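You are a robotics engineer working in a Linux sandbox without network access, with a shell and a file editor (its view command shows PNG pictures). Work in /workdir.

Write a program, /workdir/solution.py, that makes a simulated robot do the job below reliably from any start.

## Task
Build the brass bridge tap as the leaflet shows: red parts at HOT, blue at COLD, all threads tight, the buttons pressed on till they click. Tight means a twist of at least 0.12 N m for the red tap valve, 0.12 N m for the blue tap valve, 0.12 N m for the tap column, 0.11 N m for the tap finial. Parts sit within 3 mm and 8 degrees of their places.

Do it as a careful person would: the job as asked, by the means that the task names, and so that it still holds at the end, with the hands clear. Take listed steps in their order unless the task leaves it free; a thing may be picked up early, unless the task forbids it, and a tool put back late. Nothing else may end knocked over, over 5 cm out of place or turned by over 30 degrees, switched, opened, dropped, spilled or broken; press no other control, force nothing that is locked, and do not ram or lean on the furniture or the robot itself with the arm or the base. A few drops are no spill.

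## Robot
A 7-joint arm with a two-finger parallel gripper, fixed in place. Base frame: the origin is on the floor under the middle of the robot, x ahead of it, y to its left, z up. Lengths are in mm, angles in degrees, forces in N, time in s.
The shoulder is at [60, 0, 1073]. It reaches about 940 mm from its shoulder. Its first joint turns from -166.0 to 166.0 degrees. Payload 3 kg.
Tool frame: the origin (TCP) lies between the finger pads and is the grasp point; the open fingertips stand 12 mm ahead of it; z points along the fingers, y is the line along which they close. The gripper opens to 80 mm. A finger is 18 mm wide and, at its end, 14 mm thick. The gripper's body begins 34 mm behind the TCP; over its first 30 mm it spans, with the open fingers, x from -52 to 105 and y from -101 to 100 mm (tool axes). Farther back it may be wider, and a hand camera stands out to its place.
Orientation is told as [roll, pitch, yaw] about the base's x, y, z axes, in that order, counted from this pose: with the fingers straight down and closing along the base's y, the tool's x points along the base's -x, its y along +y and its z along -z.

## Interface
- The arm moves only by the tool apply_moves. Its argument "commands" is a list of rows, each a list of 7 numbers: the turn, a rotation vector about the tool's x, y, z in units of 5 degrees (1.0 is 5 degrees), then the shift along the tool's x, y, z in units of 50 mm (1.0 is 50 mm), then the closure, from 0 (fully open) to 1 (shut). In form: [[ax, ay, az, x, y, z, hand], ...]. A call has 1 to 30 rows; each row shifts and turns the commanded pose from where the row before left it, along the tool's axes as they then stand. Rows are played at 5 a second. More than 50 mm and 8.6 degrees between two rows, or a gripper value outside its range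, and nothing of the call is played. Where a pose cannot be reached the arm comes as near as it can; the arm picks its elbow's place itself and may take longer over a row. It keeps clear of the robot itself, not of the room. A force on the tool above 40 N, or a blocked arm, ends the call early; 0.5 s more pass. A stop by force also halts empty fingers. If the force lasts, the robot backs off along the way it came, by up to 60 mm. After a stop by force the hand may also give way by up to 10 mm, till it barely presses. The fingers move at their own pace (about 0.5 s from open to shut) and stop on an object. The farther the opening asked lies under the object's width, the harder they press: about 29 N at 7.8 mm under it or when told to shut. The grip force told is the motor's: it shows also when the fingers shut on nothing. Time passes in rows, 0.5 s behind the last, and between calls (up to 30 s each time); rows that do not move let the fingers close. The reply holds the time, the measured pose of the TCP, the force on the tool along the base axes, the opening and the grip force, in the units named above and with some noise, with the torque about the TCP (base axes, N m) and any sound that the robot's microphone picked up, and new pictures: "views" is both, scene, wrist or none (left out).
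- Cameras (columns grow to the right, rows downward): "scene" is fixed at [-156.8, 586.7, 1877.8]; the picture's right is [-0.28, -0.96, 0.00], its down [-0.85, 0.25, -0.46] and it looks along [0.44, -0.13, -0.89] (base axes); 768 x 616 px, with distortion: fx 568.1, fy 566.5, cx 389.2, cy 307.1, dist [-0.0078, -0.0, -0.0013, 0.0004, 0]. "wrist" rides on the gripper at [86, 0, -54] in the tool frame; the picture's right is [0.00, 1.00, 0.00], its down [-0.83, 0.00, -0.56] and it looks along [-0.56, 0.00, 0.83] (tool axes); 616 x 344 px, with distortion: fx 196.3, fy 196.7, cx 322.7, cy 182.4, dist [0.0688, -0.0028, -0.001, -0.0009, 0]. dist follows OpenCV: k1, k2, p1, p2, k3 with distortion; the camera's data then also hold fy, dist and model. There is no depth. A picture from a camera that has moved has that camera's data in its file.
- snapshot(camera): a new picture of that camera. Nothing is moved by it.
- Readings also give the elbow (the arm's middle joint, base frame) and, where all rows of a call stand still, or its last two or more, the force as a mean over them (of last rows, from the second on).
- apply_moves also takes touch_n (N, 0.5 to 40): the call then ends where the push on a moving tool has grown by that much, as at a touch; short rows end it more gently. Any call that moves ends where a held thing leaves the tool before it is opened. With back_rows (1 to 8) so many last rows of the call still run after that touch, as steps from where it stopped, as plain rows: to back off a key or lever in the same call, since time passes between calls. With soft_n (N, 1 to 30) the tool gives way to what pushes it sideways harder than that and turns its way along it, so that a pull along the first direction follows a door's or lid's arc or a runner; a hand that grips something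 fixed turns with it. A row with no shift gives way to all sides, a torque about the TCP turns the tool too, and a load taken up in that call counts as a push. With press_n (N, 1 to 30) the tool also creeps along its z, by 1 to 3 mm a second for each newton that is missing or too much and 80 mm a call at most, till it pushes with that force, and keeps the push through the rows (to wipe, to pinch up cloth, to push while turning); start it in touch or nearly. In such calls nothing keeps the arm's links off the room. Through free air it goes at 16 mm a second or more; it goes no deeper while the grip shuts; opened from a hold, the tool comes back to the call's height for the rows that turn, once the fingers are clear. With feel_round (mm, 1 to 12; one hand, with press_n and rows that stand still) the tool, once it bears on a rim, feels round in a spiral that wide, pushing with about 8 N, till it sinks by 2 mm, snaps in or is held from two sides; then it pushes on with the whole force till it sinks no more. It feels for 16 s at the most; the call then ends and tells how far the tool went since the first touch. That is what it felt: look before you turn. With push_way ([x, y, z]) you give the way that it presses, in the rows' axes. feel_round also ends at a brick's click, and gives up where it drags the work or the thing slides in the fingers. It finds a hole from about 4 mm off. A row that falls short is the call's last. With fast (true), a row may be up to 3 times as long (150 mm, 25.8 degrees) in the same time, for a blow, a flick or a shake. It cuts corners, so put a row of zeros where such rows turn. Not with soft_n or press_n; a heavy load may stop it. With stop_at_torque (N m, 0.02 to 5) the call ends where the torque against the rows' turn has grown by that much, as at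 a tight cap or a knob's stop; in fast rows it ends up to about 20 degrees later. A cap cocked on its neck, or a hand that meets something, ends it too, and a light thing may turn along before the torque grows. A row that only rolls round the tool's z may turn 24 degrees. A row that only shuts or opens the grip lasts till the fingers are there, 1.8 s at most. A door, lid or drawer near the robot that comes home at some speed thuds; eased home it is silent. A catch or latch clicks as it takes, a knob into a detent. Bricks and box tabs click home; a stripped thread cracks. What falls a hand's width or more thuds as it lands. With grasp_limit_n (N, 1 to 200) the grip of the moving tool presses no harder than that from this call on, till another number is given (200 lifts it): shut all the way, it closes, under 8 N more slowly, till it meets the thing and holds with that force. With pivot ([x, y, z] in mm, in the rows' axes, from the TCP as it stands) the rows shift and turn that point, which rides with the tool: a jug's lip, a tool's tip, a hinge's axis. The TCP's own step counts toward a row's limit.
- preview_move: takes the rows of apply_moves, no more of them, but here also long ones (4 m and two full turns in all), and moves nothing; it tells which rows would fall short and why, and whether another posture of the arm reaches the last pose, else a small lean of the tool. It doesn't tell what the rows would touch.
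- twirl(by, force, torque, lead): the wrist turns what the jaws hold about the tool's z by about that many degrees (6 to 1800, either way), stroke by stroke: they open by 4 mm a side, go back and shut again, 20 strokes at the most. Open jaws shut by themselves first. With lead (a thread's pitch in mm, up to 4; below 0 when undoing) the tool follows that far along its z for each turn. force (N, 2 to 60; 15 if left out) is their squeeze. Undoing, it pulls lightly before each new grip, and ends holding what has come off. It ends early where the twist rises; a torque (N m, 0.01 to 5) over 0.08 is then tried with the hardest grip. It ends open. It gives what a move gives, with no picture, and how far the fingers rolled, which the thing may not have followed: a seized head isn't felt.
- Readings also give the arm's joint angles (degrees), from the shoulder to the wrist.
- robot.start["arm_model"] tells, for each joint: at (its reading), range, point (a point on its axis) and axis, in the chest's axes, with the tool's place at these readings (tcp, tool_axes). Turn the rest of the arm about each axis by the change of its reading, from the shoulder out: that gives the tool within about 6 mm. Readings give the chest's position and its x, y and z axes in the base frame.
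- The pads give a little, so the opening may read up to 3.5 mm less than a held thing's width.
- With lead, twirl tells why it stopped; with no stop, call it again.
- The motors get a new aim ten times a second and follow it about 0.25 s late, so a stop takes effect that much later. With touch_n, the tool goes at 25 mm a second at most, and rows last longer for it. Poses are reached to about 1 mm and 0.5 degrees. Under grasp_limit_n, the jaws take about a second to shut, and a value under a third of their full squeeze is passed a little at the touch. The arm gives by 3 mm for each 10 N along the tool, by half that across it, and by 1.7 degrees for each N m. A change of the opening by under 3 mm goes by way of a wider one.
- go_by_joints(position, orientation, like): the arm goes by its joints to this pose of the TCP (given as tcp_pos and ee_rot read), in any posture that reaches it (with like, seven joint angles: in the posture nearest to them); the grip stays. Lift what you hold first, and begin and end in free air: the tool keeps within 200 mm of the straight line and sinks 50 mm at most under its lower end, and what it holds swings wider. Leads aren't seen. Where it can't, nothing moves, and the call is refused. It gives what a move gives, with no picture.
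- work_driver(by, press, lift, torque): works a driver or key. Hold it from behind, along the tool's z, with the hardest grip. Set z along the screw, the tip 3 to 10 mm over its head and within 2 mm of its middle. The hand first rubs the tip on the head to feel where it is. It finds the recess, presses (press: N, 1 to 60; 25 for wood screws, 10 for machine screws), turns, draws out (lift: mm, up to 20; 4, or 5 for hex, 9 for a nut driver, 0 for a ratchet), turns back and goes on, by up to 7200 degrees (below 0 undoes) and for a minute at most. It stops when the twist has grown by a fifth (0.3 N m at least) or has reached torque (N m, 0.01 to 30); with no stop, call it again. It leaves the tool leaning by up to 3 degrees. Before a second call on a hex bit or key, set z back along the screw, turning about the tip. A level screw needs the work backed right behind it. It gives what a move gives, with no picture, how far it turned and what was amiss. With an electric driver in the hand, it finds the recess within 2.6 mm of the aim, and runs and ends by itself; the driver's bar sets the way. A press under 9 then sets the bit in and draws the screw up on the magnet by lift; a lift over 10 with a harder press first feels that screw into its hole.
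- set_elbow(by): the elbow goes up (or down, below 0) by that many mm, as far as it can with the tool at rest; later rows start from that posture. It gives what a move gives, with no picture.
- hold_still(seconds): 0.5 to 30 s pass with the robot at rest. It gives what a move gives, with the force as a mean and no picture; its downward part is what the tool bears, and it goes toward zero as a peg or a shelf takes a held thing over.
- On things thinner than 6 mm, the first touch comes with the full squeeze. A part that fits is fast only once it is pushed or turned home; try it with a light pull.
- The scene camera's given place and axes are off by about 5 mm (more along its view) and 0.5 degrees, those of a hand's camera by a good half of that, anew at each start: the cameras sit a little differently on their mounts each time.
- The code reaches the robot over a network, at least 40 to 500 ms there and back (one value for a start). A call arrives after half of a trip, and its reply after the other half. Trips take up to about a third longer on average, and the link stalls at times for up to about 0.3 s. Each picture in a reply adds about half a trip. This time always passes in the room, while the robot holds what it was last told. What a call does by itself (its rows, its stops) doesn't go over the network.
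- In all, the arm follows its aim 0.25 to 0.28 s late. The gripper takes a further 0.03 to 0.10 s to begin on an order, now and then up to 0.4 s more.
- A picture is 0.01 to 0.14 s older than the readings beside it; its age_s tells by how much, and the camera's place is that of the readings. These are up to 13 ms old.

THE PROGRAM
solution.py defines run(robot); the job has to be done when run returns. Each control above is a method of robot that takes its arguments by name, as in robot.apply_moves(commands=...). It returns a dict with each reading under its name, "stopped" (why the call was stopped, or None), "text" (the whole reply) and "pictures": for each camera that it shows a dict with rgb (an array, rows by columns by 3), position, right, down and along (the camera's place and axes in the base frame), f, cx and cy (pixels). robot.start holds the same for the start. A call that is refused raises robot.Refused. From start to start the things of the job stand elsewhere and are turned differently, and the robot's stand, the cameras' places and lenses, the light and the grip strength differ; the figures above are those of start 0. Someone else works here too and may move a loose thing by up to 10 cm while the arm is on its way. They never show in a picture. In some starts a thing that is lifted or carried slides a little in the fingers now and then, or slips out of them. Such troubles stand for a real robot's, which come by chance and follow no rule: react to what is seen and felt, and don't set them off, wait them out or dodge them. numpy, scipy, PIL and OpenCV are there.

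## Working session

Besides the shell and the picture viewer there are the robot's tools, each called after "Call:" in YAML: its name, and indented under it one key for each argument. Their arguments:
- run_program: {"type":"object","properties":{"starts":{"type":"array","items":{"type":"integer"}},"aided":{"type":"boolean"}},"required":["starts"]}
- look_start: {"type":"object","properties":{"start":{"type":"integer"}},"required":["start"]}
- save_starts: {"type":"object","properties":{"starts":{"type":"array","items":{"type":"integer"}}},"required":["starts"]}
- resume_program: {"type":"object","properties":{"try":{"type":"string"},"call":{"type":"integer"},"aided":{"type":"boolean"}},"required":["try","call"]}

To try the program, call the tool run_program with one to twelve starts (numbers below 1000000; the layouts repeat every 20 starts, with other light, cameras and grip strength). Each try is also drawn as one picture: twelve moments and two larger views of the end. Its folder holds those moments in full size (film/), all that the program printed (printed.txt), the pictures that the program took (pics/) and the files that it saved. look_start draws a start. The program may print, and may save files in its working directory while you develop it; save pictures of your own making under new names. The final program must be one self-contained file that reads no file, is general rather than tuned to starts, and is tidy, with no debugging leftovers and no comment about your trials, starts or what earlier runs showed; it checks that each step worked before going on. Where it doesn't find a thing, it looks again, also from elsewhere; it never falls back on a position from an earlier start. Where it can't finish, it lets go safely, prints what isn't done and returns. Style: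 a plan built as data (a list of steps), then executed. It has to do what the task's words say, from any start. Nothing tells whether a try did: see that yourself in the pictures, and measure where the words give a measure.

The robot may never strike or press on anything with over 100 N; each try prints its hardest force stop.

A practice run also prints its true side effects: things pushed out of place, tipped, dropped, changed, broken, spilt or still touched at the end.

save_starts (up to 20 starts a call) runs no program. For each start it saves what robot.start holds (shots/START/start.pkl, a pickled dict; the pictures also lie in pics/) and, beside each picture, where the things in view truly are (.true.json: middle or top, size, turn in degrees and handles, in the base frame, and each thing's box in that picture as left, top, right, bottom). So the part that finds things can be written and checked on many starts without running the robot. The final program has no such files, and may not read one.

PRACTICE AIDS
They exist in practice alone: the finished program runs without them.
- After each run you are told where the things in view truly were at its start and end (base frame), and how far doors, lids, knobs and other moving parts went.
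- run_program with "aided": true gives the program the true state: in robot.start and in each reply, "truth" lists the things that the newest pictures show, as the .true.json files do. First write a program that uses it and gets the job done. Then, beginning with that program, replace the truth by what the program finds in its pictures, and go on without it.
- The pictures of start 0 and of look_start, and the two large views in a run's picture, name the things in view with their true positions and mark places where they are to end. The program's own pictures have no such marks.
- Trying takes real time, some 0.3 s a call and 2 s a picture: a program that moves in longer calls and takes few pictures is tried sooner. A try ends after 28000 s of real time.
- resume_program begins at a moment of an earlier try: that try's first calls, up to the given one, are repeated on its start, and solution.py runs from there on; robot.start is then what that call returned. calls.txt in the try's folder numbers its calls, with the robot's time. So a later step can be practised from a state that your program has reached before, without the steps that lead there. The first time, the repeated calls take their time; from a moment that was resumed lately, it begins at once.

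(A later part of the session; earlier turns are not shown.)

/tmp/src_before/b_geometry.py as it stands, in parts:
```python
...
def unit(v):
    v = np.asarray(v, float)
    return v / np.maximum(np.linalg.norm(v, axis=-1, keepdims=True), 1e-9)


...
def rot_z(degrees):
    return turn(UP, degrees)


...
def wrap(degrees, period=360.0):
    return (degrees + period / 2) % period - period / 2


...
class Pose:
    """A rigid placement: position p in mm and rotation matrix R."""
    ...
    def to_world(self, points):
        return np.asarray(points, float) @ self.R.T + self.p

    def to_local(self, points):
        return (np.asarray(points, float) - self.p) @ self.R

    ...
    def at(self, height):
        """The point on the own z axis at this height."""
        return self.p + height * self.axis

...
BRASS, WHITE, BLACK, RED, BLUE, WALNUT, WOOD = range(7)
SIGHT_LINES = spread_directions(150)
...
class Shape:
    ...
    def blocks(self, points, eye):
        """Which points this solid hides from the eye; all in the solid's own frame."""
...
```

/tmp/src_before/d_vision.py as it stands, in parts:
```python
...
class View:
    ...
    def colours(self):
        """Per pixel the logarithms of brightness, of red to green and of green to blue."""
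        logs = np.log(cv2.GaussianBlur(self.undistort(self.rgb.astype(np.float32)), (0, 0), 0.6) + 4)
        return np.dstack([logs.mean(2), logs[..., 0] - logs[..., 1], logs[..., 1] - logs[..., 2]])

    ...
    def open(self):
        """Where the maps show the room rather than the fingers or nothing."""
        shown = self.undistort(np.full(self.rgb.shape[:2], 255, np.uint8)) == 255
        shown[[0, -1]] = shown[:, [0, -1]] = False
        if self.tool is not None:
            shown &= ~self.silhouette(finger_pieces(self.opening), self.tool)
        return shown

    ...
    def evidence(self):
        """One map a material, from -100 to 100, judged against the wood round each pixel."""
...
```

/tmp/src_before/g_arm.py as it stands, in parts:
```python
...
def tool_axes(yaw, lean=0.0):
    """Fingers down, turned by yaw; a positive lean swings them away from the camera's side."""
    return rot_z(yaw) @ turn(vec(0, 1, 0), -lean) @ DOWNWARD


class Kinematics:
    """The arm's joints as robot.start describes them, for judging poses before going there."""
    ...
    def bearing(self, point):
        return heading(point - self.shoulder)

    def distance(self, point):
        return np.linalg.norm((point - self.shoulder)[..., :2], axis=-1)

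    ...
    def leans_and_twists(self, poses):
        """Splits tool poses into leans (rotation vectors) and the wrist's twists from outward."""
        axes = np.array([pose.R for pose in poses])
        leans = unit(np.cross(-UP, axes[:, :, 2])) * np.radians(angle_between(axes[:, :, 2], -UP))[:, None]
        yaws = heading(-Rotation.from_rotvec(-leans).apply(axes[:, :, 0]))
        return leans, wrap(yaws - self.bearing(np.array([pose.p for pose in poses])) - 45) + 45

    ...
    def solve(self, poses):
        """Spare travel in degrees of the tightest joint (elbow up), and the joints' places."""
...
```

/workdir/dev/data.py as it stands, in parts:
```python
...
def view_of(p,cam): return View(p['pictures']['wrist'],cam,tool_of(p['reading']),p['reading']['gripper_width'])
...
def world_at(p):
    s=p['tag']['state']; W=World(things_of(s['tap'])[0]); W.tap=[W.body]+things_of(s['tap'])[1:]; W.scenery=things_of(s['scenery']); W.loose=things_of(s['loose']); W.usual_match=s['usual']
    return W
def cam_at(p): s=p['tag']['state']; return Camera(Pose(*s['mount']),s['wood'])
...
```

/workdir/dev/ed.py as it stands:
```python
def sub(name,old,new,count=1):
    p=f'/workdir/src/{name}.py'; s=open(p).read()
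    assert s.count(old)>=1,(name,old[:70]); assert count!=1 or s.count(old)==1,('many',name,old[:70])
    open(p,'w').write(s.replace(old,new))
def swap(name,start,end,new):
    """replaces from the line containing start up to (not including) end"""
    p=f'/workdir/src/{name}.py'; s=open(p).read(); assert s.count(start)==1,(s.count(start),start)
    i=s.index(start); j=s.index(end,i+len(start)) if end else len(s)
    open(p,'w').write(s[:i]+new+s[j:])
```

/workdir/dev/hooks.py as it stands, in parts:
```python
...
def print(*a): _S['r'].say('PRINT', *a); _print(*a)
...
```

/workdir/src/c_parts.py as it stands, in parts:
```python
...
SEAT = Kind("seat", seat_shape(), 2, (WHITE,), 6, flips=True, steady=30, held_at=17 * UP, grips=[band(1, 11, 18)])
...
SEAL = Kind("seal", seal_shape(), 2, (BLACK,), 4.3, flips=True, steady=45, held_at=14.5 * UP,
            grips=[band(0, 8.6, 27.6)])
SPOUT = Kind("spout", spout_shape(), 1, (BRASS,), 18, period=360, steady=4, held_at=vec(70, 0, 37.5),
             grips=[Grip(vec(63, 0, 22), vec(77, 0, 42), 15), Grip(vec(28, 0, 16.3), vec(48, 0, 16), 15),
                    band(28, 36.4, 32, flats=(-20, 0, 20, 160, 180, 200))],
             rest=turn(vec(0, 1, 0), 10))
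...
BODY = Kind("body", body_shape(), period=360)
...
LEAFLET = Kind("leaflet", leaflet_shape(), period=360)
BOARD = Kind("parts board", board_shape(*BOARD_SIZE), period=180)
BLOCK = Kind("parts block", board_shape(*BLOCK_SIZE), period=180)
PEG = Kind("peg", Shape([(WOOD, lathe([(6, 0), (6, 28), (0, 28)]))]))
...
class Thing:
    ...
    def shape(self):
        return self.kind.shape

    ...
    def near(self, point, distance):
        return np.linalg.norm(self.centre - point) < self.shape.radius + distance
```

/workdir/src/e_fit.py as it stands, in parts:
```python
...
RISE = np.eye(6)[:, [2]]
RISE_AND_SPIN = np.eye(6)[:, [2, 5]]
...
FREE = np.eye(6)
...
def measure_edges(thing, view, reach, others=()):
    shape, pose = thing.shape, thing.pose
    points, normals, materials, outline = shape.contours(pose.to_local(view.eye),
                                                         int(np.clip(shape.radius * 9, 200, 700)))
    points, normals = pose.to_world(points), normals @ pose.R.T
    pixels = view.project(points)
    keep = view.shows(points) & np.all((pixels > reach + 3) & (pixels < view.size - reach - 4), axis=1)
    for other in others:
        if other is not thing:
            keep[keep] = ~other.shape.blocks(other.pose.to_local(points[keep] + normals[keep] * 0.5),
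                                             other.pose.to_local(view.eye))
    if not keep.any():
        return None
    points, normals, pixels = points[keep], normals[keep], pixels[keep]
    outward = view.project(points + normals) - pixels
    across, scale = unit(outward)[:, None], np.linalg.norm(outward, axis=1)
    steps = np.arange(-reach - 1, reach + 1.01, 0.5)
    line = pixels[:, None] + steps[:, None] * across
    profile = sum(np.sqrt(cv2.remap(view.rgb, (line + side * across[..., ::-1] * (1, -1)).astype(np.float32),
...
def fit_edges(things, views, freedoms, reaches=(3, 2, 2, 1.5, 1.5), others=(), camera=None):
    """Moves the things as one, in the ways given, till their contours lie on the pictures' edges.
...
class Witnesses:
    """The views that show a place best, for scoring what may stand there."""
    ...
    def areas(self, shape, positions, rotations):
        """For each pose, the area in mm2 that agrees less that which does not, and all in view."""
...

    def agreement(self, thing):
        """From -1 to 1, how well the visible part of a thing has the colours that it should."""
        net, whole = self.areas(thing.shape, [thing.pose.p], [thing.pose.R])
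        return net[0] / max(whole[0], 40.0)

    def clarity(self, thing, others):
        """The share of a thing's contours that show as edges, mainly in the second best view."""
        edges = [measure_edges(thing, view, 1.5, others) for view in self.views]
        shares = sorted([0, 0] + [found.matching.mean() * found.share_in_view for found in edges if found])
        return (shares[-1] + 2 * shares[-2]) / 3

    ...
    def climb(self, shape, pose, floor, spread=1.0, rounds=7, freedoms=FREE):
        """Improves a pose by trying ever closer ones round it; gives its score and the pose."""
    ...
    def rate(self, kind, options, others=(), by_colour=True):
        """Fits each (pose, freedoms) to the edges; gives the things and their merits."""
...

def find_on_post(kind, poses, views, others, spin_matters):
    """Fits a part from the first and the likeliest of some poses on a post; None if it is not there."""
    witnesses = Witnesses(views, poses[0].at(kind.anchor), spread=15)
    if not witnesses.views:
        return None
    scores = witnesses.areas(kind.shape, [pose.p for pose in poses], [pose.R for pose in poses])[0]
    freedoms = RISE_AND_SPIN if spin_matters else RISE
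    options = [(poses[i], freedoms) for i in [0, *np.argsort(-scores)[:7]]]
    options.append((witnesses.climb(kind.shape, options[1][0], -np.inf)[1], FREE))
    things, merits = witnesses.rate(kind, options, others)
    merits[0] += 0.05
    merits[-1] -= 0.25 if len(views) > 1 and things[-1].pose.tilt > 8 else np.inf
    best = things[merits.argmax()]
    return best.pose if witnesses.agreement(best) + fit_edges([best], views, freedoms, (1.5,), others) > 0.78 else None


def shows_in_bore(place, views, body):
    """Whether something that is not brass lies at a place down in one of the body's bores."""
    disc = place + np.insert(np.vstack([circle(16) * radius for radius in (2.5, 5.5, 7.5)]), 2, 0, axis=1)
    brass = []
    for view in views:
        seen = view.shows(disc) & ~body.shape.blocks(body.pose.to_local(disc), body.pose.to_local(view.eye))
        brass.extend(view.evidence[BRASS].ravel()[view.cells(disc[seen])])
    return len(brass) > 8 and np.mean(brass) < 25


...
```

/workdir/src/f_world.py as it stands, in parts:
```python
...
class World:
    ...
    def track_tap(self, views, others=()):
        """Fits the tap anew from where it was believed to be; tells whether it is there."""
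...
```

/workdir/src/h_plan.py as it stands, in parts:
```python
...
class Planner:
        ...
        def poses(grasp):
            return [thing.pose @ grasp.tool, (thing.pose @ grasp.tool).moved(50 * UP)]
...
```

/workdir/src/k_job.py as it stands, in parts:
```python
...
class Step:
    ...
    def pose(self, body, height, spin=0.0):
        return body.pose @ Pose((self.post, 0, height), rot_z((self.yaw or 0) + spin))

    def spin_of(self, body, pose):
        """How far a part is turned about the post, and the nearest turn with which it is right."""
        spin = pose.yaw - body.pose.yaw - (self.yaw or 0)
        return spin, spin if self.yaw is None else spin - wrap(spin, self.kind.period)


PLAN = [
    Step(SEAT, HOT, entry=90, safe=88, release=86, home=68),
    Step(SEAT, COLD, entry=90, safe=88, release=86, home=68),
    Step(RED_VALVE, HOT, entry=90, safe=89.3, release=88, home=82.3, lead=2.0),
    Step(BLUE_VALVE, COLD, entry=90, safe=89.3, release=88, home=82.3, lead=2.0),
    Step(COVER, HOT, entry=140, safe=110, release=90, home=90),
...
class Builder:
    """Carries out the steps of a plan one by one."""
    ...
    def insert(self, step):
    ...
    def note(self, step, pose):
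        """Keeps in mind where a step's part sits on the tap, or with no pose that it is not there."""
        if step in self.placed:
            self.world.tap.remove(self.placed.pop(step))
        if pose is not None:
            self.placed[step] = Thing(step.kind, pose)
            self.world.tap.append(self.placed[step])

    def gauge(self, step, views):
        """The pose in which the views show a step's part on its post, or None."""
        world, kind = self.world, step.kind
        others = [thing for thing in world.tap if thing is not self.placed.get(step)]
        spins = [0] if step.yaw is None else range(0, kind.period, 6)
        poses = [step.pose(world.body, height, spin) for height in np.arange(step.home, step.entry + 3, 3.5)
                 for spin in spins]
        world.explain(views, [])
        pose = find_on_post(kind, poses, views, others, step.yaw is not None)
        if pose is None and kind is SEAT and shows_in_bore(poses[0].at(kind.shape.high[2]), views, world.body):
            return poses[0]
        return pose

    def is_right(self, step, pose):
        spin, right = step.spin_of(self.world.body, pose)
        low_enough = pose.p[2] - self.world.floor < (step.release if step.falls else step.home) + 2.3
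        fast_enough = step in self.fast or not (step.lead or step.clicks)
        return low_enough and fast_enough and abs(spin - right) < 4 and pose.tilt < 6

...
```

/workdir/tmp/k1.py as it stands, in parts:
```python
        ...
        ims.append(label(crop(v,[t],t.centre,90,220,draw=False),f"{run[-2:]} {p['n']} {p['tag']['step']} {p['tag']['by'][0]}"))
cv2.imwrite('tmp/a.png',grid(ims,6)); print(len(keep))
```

```bash
cd /workdir; cat > tmp/e2.py <<'EOF'
import sys; sys.path.insert(0,'dev')
from ed import *
sub('c_parts','''        return np.linalg.norm(self.centre - point) < self.shape.radius + distance''','''        return np.linalg.norm(self.centre - point) < self.shape.radius + distance

    def hides(self, points, eye):
        return self.shape.blocks(self.pose.to_local(points), self.pose.to_local(eye))''')
sub('e_fit','''            keep[keep] = ~other.shape.blocks(other.pose.to_local(points[keep] + normals[keep] * 0.5),
                                             other.pose.to_local(view.eye))''','''            keep[keep] = ~other.hides(points[keep] + normals[keep] * 0.5, view.eye)''')
sub('e_fit','''~body.shape.blocks(body.pose.to_local(disc), body.pose.to_local(view.eye))''','''~body.hides(disc, view.eye)''')
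swap('e_fit','    def agreement(self, thing):','    def clarity(','''    def agreement(self, thing, others=()):
        """From -1 to 1, how well a thing has the colours that it should where others do not hide it."""
        points, materials, shown = thing.shape.patches
        points = thing.pose.to_world(points)
        net, whole = 0.0, 0.0
        for view, weight in zip(self.views, self.weights):
            area = weight * shown[np.argmax((view.eye - self.place) @ thing.pose.R @ SIGHT_LINES.T)]
            for other in others:
                area[other.hides(points + 1.5 * unit(view.eye - points), view.eye)] = 0
            cells = view.cells(points)
            net += area @ view.evidence.ravel()[cells + materials * view.open.size] / 100
            whole += area @ view.open.ravel()[cells]
        return net / max(whole, 40.0)

''')
swap('e_fit','def find_on_post(','def shows_in_bore(','''def find_on_post(kind, poses, views, others, spin_matters):
    """Fits a part from the first and the likeliest of some poses on a post; gives a score and its pose."""
    witnesses = Witnesses(views, poses[0].at(kind.anchor), spread=15)
    if not witnesses.views:
        return 0.0, None
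    scores = witnesses.areas(kind.shape, [pose.p for pose in poses], [pose.R for pose in poses])[0]
    freedoms = RISE_AND_SPIN if spin_matters else RISE
    options = [(poses[i], freedoms) for i in [0, *np.argsort(-scores)[:7]]]
    options.append((witnesses.climb(kind.shape, options[1][0], -np.inf)[1], FREE))
    things, merits = witnesses.rate(kind, options, others)
    merits[0] += 0.05
    merits[-1] -= 0.25 if len(views) > 1 and things[-1].pose.tilt > 8 else np.inf
    best = things[merits.argmax()]
    match = fit_edges([best], views, freedoms, (1.5,), others)
    return match + witnesses.agreement(best, others), best.pose


''')
swap('k_job','''        pose = find_on_post(kind, poses''','    def is_right(','''        score, pose = find_on_post(kind, poses, views, others, step.yaw is not None)
        stands_out = kind is SPOUT or kind.colours == (kind.colours[0],) != (BRASS,)
        if score > (0.6 if stands_out else 0.8) - 0.15 * (step in self.placed):
            return pose
        in_bore = kind is SEAT and shows_in_bore(poses[0].at(kind.shape.high[2]), views, world.body)
        return poses[0] if in_bore else None

''')
sub('k_job','kind.colours == (kind.colours[0],) != (BRASS,)','BRASS not in kind.colours')
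EOF
python tmp/e2.py; cat dev/load.py; cat > tmp/k3.py <<'EOF'
import sys; sys.path.insert(0,'/workdir/dev')
from data import *
import pickle, collections, load
keep=pickle.load(open('tmp/gauge_pics.pkl','rb'))
class H: arm=planner=None
G=Builder.gauge.__globals__; old=G['find_on_post']; last=[0]
def fp(*a):
    o=old(*a); last[0]=o[0]; return o
G['find_on_post']=fp
sets=[]; 
for run,p in keep:
    by=p['tag']['by'][0]
    if by!='withdraw' and sets and sets[-1][0]==run and len(sets[-1][1])==1 and sets[-1][1][0]['tag']['by'][0]==by: sets[-1][1].append(p)
    else: sets.append((run,[p]))
res=collections.defaultdict(list)
for run,ps in sets:
    p=ps[-1]; k=p['tag']['step']; by=p['tag']['by'][0]
    final=run=='014_start42' and p['n']>378
    if (run[:3]=='013' and k>11) or (run=='014_start38' and p['n']>300) or (run=='014_start54' and 400<p['n']<430): continue
    W=world_at(p); vs=[view_of(q,cam_at(p)) for q in ps]; step=PLAN[k]
    if not final and not any(t.kind is step.kind and np.linalg.norm(t.pose.p-step.pose(W.body,step.home).p)<15 for t in W.tap) and step.kind is not SEAL: continue
    H.world=W; B=Builder(H,PLAN); W.tap=[W.body]
    for s in PLAN[:15 if final else k+1]: B.note(s,s.pose(W.body,s.home))
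    W.track_tap(vs)
    todo=[(step,'+')]+[(s,'-') for s in PLAN[k+1:] if s.post==step.post][:1]
    if final: todo=[(s,'F') for s in ([PLAN[i] for i in (6,7,8,9,12,14)] if by=='disturbed' else [step])]
    for s,tag in todo:
        o=B.gauge(s,vs); dz=o and round(o.p[2]-W.floor-s.home,1); sp=o and s.spin_of(W.body,o)
        if tag=='F': print(by,s,round(last[0],2),dz,sp and round(sp[0]-sp[1],1))
        elif (tag=='+')!=(o is not None and abs(dz)<2.3): print('  odd',run,p['n'],by,s,tag,round(last[0],2),dz)
        res[s.kind.name.split()[-1],tag].append(last[0])
for key in sorted(res): print(key,len(res[key]),np.round(np.percentile(res[key],(0,50,100)),2))
EOF
time python tmp/k3.py
```

```text
import glob, pickle, json, time, sys
def _load(g, upto='z'):
    for f in sorted(glob.glob('/workdir/src/*.py')):
        if f.split('/')[-1][0] <= upto:
            exec(compile(open(f).read(), f, 'exec'), g)
_load(globals())
def things(i): return json.load(open(f'/workdir/shots/{i}/pics/000_scene.true.json'))['things']
  odd 013_start54 365 withdraw seal at the middle post + 0.98 6.2
  odd 013_start54 369 examine seal at the middle post + 1.01 4.4
disturbed handle at HOT 1.19 -0.9 -2.7
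disturbed handle at COLD 0.94 0.0 0.1
disturbed red button at HOT 0.94 -2.4 0.0
disturbed blue button at COLD 0.92 -0.4 0.0
disturbed spout at the middle post 1.01 0.3 -6.0
disturbed finial at the middle post 1.0 0.9 0.0
examine handle at COLD 1.13 -0.7 -0.3
  odd 014_start54 364 withdraw seal at the middle post + 0.91 -2.8
('button', '+') 15 [0.75 1.03 1.4 ]
('button', '-') 14 [-0.19 -0.14 -0.04]
('button', 'F') 2 [0.92 0.93 0.94]
('column', '+') 9 [1.21 1.3  1.36]
('cover', '+') 14 [0.96 1.27 1.5 ]
('cover', '-') 14 [0.16 0.42 0.58]
('finial', '+') 1 [1.23 1.23 1.23]
('finial', '-') 4 [-0.22  0.01  0.43]
('finial', 'F') 1 [1. 1. 1.]
('handle', '+') 14 [1.15 1.27 1.4 ]
('handle', '-') 14 [0.09 0.33 0.51]
('handle', 'F') 3 [0.94 1.13 1.19]
('seal', '+') 17 [0.79 0.94 1.15]
('seal', '-') 12 [-0.23 -0.02  0.36]
('seat', '+') 14 [-0.28 -0.12  0.04]
('spout', '+') 3 [0.67 0.76 0.78]
('spout', '-') 13 [-0.07  0.01  0.19]
('spout', 'F') 1 [1.01 1.01 1.01]
('valve', '+') 14 [1.01 1.15 1.35]
('valve', '-') 14 [-0.1  -0.01  0.54]
real	1m55.171s
user	1m49.303s
sys	0m7.209s
```

```bash
cd /workdir; cat tmp/g2.py; cat > tmp/k4.py <<'EOF'
import sys; sys.path.insert(0,'/workdir/dev')
from data import *
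for i in range(20):
    st=pickle.load(open(f'shots/{i}/start.pkl','rb')); K=Kinematics(st); T=things(i)
    b=[t for t in T if t['name']=='bridge tap body'][0]; s=[t for t in T if t['name']=='swan spout']
    body=Thing(BODY,Pose((*b['centre'][:2],903.7),rot_z(b['turn'] if 'turn' in b else b['yaw'])))
    step=PLAN[12]; out=[]
    for a in (0,180):
        g=Pose(SPOUT.held_at,tool_axes(a))
        ps=[step.pose(body,h)@g for h in (232,154)]
        out.append((K.solve(ps)[0].min().round(),K.leans_and_twists(ps)[1][0].round()))
    print(i,np.round(b['centre']),round(body.pose.yaw),'r',K.distance(body.pose.p).round(),'rel yaw',round(wrap(body.pose.yaw-K.bearing(body.pose.p))),out)
print(b)
EOF
python tmp/k4.py
```

```text
import sys; sys.path.insert(0,'/workdir/dev')
from data import *
KN={k.name:k for k in PARTS+[BODY,LEAFLET,BOARD,BLOCK,PEG]}
cal=pickle.load(open('tmp/cal2.pkl','rb')); ims=[]
def world_of(n):
    T=[Thing(KN[a],Pose(b,c)) for a,b,c in pickle.load(open(f'tmp/world{n}.pkl','rb'))]
    W=World(T[0]); W.scenery=[t for t in T[1:] if t.kind not in PARTS]; W.loose=[t for t in T if t.kind in PARTS]; return W
for n in map(int,sys.argv[1:]):
    s=pickle.load(open(f'runs/011_start{n}/start.pkl','rb')); k=Kinematics(s)
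    cam=Camera(Pose(*cal[n]['mount'])); vs=survey_views(n,cam); cam.wood=wood_colour(vs)
    W=world_of(n)
    for t in W.loose:
        if t.kind in(RED_BUTTON,BLUE_BUTTON,SEAL,SEAT) and 0<t.pose.tilt<43 and not(n in(27,28) and t.kind is SEAL): t.pose=Pose((*t.centre[:2],W.support(t.centre)))
    W.explain(vs,W.things); W.find_bare_spots(vs); P=Planner(k,W)
    near=Pose(W.body.pose.at(250),k.facing(W.body.pose.p,45))
    print(n,len(W.bare_spots))
    for t in list(W.loose):
        t0=time.time(); R=P.relief([t]); g=P.fitting_grasp(t,near,R); t1=time.time()
        t2=time.time()
        if g and g.cost<4.5: continue
        line=f'   {t.kind.name} r={k.distance(t.centre):.0f} tilt={t.pose.tilt:.0f} '
        if g: print(line,'tight',g.cost); continue
        g=P.shifting_grasp(t,near,R); t3=time.time()
        if not g: print(line,'NO GRASP'); continue
        held=Thing(t.kind,g.tool.inverse()); W.loose.remove(t); put=P.putting_pose(held,g.width,t.pose@g.tool); W.loose.append(t)
        print(line,f'cost {g.cost:.0f} lean {angle_between((t.pose@g.tool).axis,-UP):.0f} w {g.width} at {g.tool.p.round()}', 'NO PUT' if not put else f'put lean {angle_between(put.axis,-UP):.0f} tilt {(put@held.pose).tilt:.0f} r {k.distance(put.p):.0f} moved {np.linalg.norm(put.p-t.centre):.0f}',np.diff([t0,t1,t2,t3,time.time()]).round(1))
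    R=P.relief(); im=cv2.cvtColor(np.clip((R.heights-W.floor)*2+40*(R.heights>W.floor+1),0,255).astype('u1'),cv2.COLOR_GRAY2BGR)
    for r,c in zip(*R.grid.index(W.bare_spots)): cv2.circle(im,(int(c),int(r)),2,(0,255,0),-1)
    r,c=R.grid.index(k.shoulder); cv2.circle(im,(int(c),int(r)),int(440/1.5),(0,0,255),1); cv2.circle(im,(int(c),int(r)),int(660/1.5),(0,0,255),1)
    ims.append(cv2.resize(im[::-1],None,fx=.5,fy=.5,interpolation=cv2.INTER_AREA))
cv2.imwrite(f'tmp/{"ab"[int(sys.argv[1])>20]}.png',grid(ims,3))
0 [494. 591. 949.] -28 r 733.0 rel yaw -82 [(np.float64(20.0), np.float64(189.0)), (np.float64(49.0), np.float64(9.0))]
1 [233. 545. 949.] -45 r 572.0 rel yaw -117 [(np.float64(51.0), np.float64(149.0)), (np.float64(51.0), np.float64(-31.0))]
2 [298. 523. 949.] -41 r 575.0 rel yaw -107 [(np.float64(48.0), np.float64(161.0)), (np.float64(50.0), np.float64(-19.0))]
3 [580. 116. 949.] 172 r 533.0 rel yaw 159 [(np.float64(61.0), np.float64(63.0)), (np.float64(2.0), np.float64(-117.0))]
4 [358. 534. 949.] -53 r 611.0 rel yaw -114 [(np.float64(56.0), np.float64(153.0)), (np.float64(58.0), np.float64(-27.0))]
5 [584. 184. 949.] -39 r 555.0 rel yaw -58 [(np.float64(-7.0), np.float64(216.0)), (np.float64(48.0), np.float64(36.0))]
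6 [414. 584. 949.] -64 r 683.0 rel yaw -123 [(np.float64(60.0), np.float64(144.0)), (np.float64(60.0), np.float64(-36.0))]
7 [617. 141. 949.] 86 r 574.0 rel yaw 72 [(np.float64(56.0), np.float64(-16.0)), (np.float64(45.0), np.float64(164.0))]
8 [650. 270. 949.] -90 r 649.0 rel yaw -115 [(np.float64(56.0), np.float64(153.0)), (np.float64(66.0), np.float64(-27.0))]
9 [384. 531. 949.] -42 r 622.0 rel yaw -101 [(np.float64(41.0), np.float64(168.0)), (np.float64(59.0), np.float64(-12.0))]
10 [250. 585. 949.] -53 r 615.0 rel yaw -125 [(np.float64(60.0), np.float64(141.0)), (np.float64(60.0), np.float64(-39.0))]
11 [ 647. -358.  949.] -131 r 688.0 rel yaw -100 [(np.float64(40.0), np.float64(169.0)), (np.float64(62.0), np.float64(-11.0))]
12 [299. 537. 949.] -42 r 588.0 rel yaw -108 [(np.float64(49.0), np.float64(160.0)), (np.float64(53.0), np.float64(-20.0))]
13 [650. 120. 949.] -90 r 602.0 rel yaw -102 [(np.float64(42.0), np.float64(167.0)), (np.float64(55.0), np.float64(-13.0))]
14 [445. 517. 949.] -44 r 645.0 rel yaw -97 [(np.float64(37.0), np.float64(172.0)), (np.float64(64.0), np.float64(-8.0))]
15 [375. 474. 949.] -45 r 569.0 rel yaw -101 [(np.float64(42.0), np.float64(167.0)), (np.float64(49.0), np.float64(-13.0))]
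16 [297. 486. 949.] -45 r 541.0 rel yaw -109 [(np.float64(44.0), np.float64(158.0)), (np.float64(44.0), np.float64(-22.0))]
17 [326. 572. 949.] -45 r 631.0 rel yaw -110 [(np.float64(52.0), np.float64(157.0)), (np.float64(62.0), np.float64(-23.0))]
18 [678. 108. 949.] 94 r 627.0 rel yaw 84 [(np.float64(36.0), np.float64(-5.0)), (np.float64(34.0), np.float64(175.0))]
19 [576. 215. 949.] 4 r 559.0 rel yaw -19 [(np.float64(17.0), np.float64(-102.0)), (np.float64(56.0), np.float64(78.0))]
{'name': 'bridge tap body', 'centre': [576.0, 215.0, 949.0], 'size': [270.0, 110.0, 90.0], 'yaw': 4.0, 'tilt': 0, 'foot_top_z': [904.0, 994.0], 'box': [337, 239, 530, 356]}
```

```bash
cd /workdir; python - <<'EOF'
import cv2, json, numpy as np
ims=[]
for i in (9,13,7,8):
    im=cv2.imread(f'shots/{i}/pics/000_scene.png'); T=json.load(open(f'shots/{i}/pics/000_scene.true.json'))['things']
    b=np.array([t['box'] for t in T if 'box' in t and t['name']!='leaflet']); x0,y0=b[:,:2].min(0)-15; x1,y1=b[:,2:].max(0)+15
    c=im[max(y0,0):y1,max(x0,0):x1]; s=min(660/c.shape[1],460/c.shape[0]); c=cv2.resize(c,None,fx=s,fy=s,interpolation=cv2.INTER_CUBIC)
    o=np.zeros((460,660,3),'u1'); o[:c.shape[0],:c.shape[1]]=c[:460,:660]; cv2.putText(o,str(i),(5,20),0,0.7,(0,255,255),2); ims.append(o)
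    if i in (9,13): print(i,[(t['name'],t['centre'],t['yaw'],t['tilt']) for t in T if t['name'] in('swan spout','bridge tap body','leaflet','parts board','parts block')])
cv2.imwrite('tmp/a.png',np.vstack([np.hstack(ims[:2]),np.hstack(ims[2:])]))
EOF
```

```text
9 [('bridge tap body', [384.0, 531.0, 949.0], -42.0, 0), ('swan spout', [446.0, 622.0, 929.0], -130.0, 10)]
13 [('bridge tap body', [650.0, 120.0, 949.0], -90.0, 0), ('swan spout', [752.0, 139.0, 929.0], -173.0, 10)]
```

View /workdir/tmp/a.png

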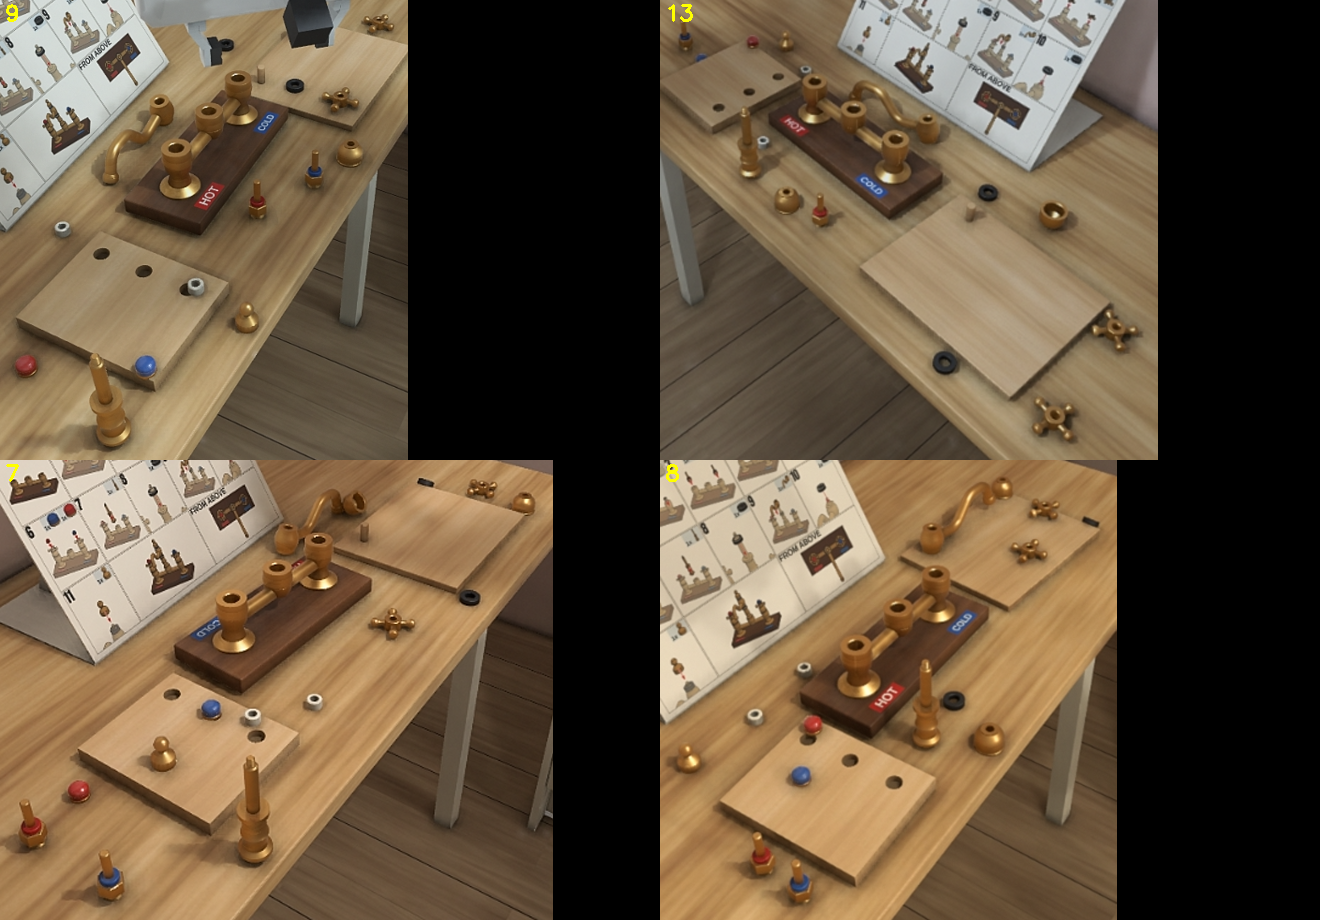

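```bash
cd /workdir; grep -n -A14 "> pick spout" runs/013_start49/trace.txt | cut -c1-230 | head -50; cat tmp/j2.py; ls tmp/world*
```

```text
44:# > pick spout cost=3.1 open=46 lean=11
45-37 apply_ comma=8 t=115.2 p=[497.4,582.2,974.0] r=[-10.9,3.6,49.7] F=[-1.3,-0.1,0.8] T=[-0.01,-0.01,-0.02] w=46.3 g=0.0
46-38 apply_ comma=4 touch=4 t=116.8 p=[497.1,579.7,952.6] r=[-10.5,4.0,49.8] F=[0.3,-1.3,-0.3] T=[0.0,-0.01,-0.02] w=46.3 g=0.0
47-39 apply_ comma=3 touch=4 t=118.1 p=[497.6,578.4,946.0] r=[-10.9,3.6,49.3] F=[0.1,-0.5,-0.7] T=[0.02,0.03,0.01] w=46.3 g=0.1
48-40 apply_ comma=2 t=119.3 p=[498.3,578.6,946.0] r=[-10.9,3.6,49.3] F=[0.9,0.8,1.4] T=[0.01,0.04,-0.04] w=32.7 g=42.0 mean force: [0.45, 0.0, 0.44]
49-41 apply_ comma=5 t=120.7 p=[498.4,579.0,966.2] r=[-10.9,3.5,49.3] F=[0.0,0.1,1.1] T=[0.05,0.02,0.03] w=0.0 g=30.2 stopped in row 4: the held thing left the tool; the commanded pose is now the measured one
50-# PRINT seat at HOT: the spout slipped out of the fingers
51-42 apply_ comma=7 t=124.9 p=[376.1,709.2,976.7] r=[0.0,0.1,41.4] F=[0.9,0.0,-0.6] T=[0.0,-0.01,0.03] w=79.8 g=0.1
52-43 snapshot {'camera': 'wrist'} 
53-44 apply_ comma=4 t=126.7 p=[304.1,735.7,970.3] r=[0.1,0.1,30.8] F=[0.8,0.8,0.0] T=[0.0,0.01,-0.01] w=79.8 g=0.2
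54-45 snapshot {'camera': 'wrist'} 
55-# < inspect seat c=[308.8,739.8,910.] tilt=0 m=0.58 err=[-0.2,-0.2,0.] truetilt=0 cpu=33.8
56-# > pick seat cost=3.2 open=32 lean=0
57-46 apply_ comma=2 t=157.9 p=[308.6,739.8,951.7] r=[-0.1,-0.2,22.0] F=[0.3,0.9,0.7] T=[-0.01,-0.02,0.02] w=32.4 g=0.0
58-47 apply_ comma=4 touch=4 t=159.6 p=[308.1,740.3,928.9] r=[-0.1,-0.2,22.1] F=[0.0,0.3,0.3] T=[-0.02,-0.02,0.02] w=32.4 g=0.1
--
91:# > pick spout cost=3.0 open=46 lean=11
92-69 apply_ comma=7 t=200.1 p=[461.8,621.5,973.8] r=[-10.6,2.6,28.5] F=[0.4,-0.4,0.6] T=[-0.01,-0.02,-0.02] w=45.8 g=0.0
93-70 apply_ comma=4 touch=4 t=201.7 p=[460.7,619.0,953.6] r=[-10.7,2.7,28.6] F=[-0.1,1.1,0.9] T=[0.0,-0.04,-0.02] w=45.8 g=0.1
94-71 apply_ comma=4 touch=4 t=203.1 p=[461.5,619.8,946.0] r=[-10.7,2.6,28.0] F=[0.1,0.0,0.0] T=[0.0,0.01,-0.02] w=45.8 g=0.1
95-72 apply_ comma=2 t=204.9 p=[461.4,619.7,946.6] r=[-10.6,2.6,28.2] F=[-0.1,0.0,2.7] T=[0.04,-0.01,0.0] w=31.5 g=41.4 mean force: [-0.23, -0.28, 1.98]
96-73 apply_ comma=5 t=206.3 p=[461.1,620.2,969.3] r=[-10.6,2.8,28.2] F=[0.2,0.2,1.5] T=[0.04,0.01,0.01] w=0.0 g=32.6 stopped in row 4: the held thing left the tool; the commanded pose is now the measured one
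97-# PRINT seat at COLD: the spout slipped out of the fingers
98-74 apply_ comma=9 t=210.3 p=[205.4,554.8,992.6] r=[0.0,0.1,21.5] F=[-0.2,-0.1,-0.6] T=[-0.01,0.06,0.02] w=80.0 g=0.2
99-75 snapshot {'camera': 'wrist'} 
100-76 apply_ comma=5 t=212.2 p=[144.4,605.2,990.0] r=[0.0,-0.4,3.1] F=[-0.9,-0.1,1.0] T=[0.04,0.01,0.01] w=80.0 g=0.1
101-77 snapshot {'camera': 'wrist'} 
102-# < inspect seat c=[151.1,606.2,928.] tilt=0 m=0.63 err=[0.1,-0.8,0.] truetilt=0 cpu=2.4
103-# > pick seat cost=3.2 open=32 lean=0
104-78 apply_ comma=1 t=215.2 p=[151.7,606.2,970.3] r=[0.1,0.4,-3.8] F=[-0.4,-0.4,1.0] T=[0.0,-0.01,0.0] w=32.0 g=0.0
105-79 apply_ comma=4 touch=4 t=216.9 p=[150.0,605.7,945.6] r=[0.1,-0.1,-3.7] F=[0.0,0.5,-0.5] T=[0.02,-0.02,0.0] w=32.0 g=0.0
import sys; sys.path.insert(0,'/workdir/dev')
from data import *
run='013_start40'; A=wrist_pics(run); K=Kinematics(pickle.load(open(f'runs/{run}/start.pkl','rb')))
P=[p for p in A if p['tag']['by'][0]=='inspect' and p['tag']['step']==3]
print([p['n'] for p in P])
for a,b in list(zip(P[::2],P[1::2]))[1:4]:
    W=world_at(b); cam=cam_at(b); vs=[view_of(p,cam) for p in (a,b)]; t=W.one(BLUE_VALVE); W.find_parts(vs,t.centre,80); t=W.one(BLUE_VALVE)
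    pl=Planner(K,W); rel=pl.relief([t]); print(b['n'],t.centre.round(),'axis heading rel',wrap(heading(t.pose.axis)-K.bearing(t.centre)).round(),'near',[(o.kind.name,round(np.linalg.norm(o.centre-t.centre))) for o in W.things if o is not t and o.near(t.centre,90)])
    for name,r in (('real',rel),('empty',Relief([],W.floor,W.body.pose.p))):
        grip=t.kind.grips[2]
        tools=[Pose(grip.middle-R@vec(0,0,d),R) for R in grip_axes(grip,range(-180,180,8)) for d in (1,6)]
        G=pl.clear_grasps(t,grip,tools,r,16); C=[righting(t.kind,g.tool.inverse(),grip.width)[0] for g in G]
        good=[g for g,c in zip(G,C) if c<25]
        print('  ',name,len(G),'min cost',min(C,default=0).round(1) if C else None,'good',len(good),'reachable',pl.reachable([t.pose@g.tool for g in good],r).sum() if good else 0, 'twists',K.leans_and_twists([t.pose@g.tool for g in good])[1][:3].round() if good else '', 'leans',sorted({round(angle_between((t.pose@g.tool).axis,-UP)) for g in good}))
tmp/world20.pkl
tmp/world21.pkl
tmp/world23.pkl
tmp/world24.pkl
tmp/world25.pkl
tmp/world26.pkl
tmp/world27.pkl
tmp/world28.pkl
tmp/world30.pkl
tmp/world31.pkl
```

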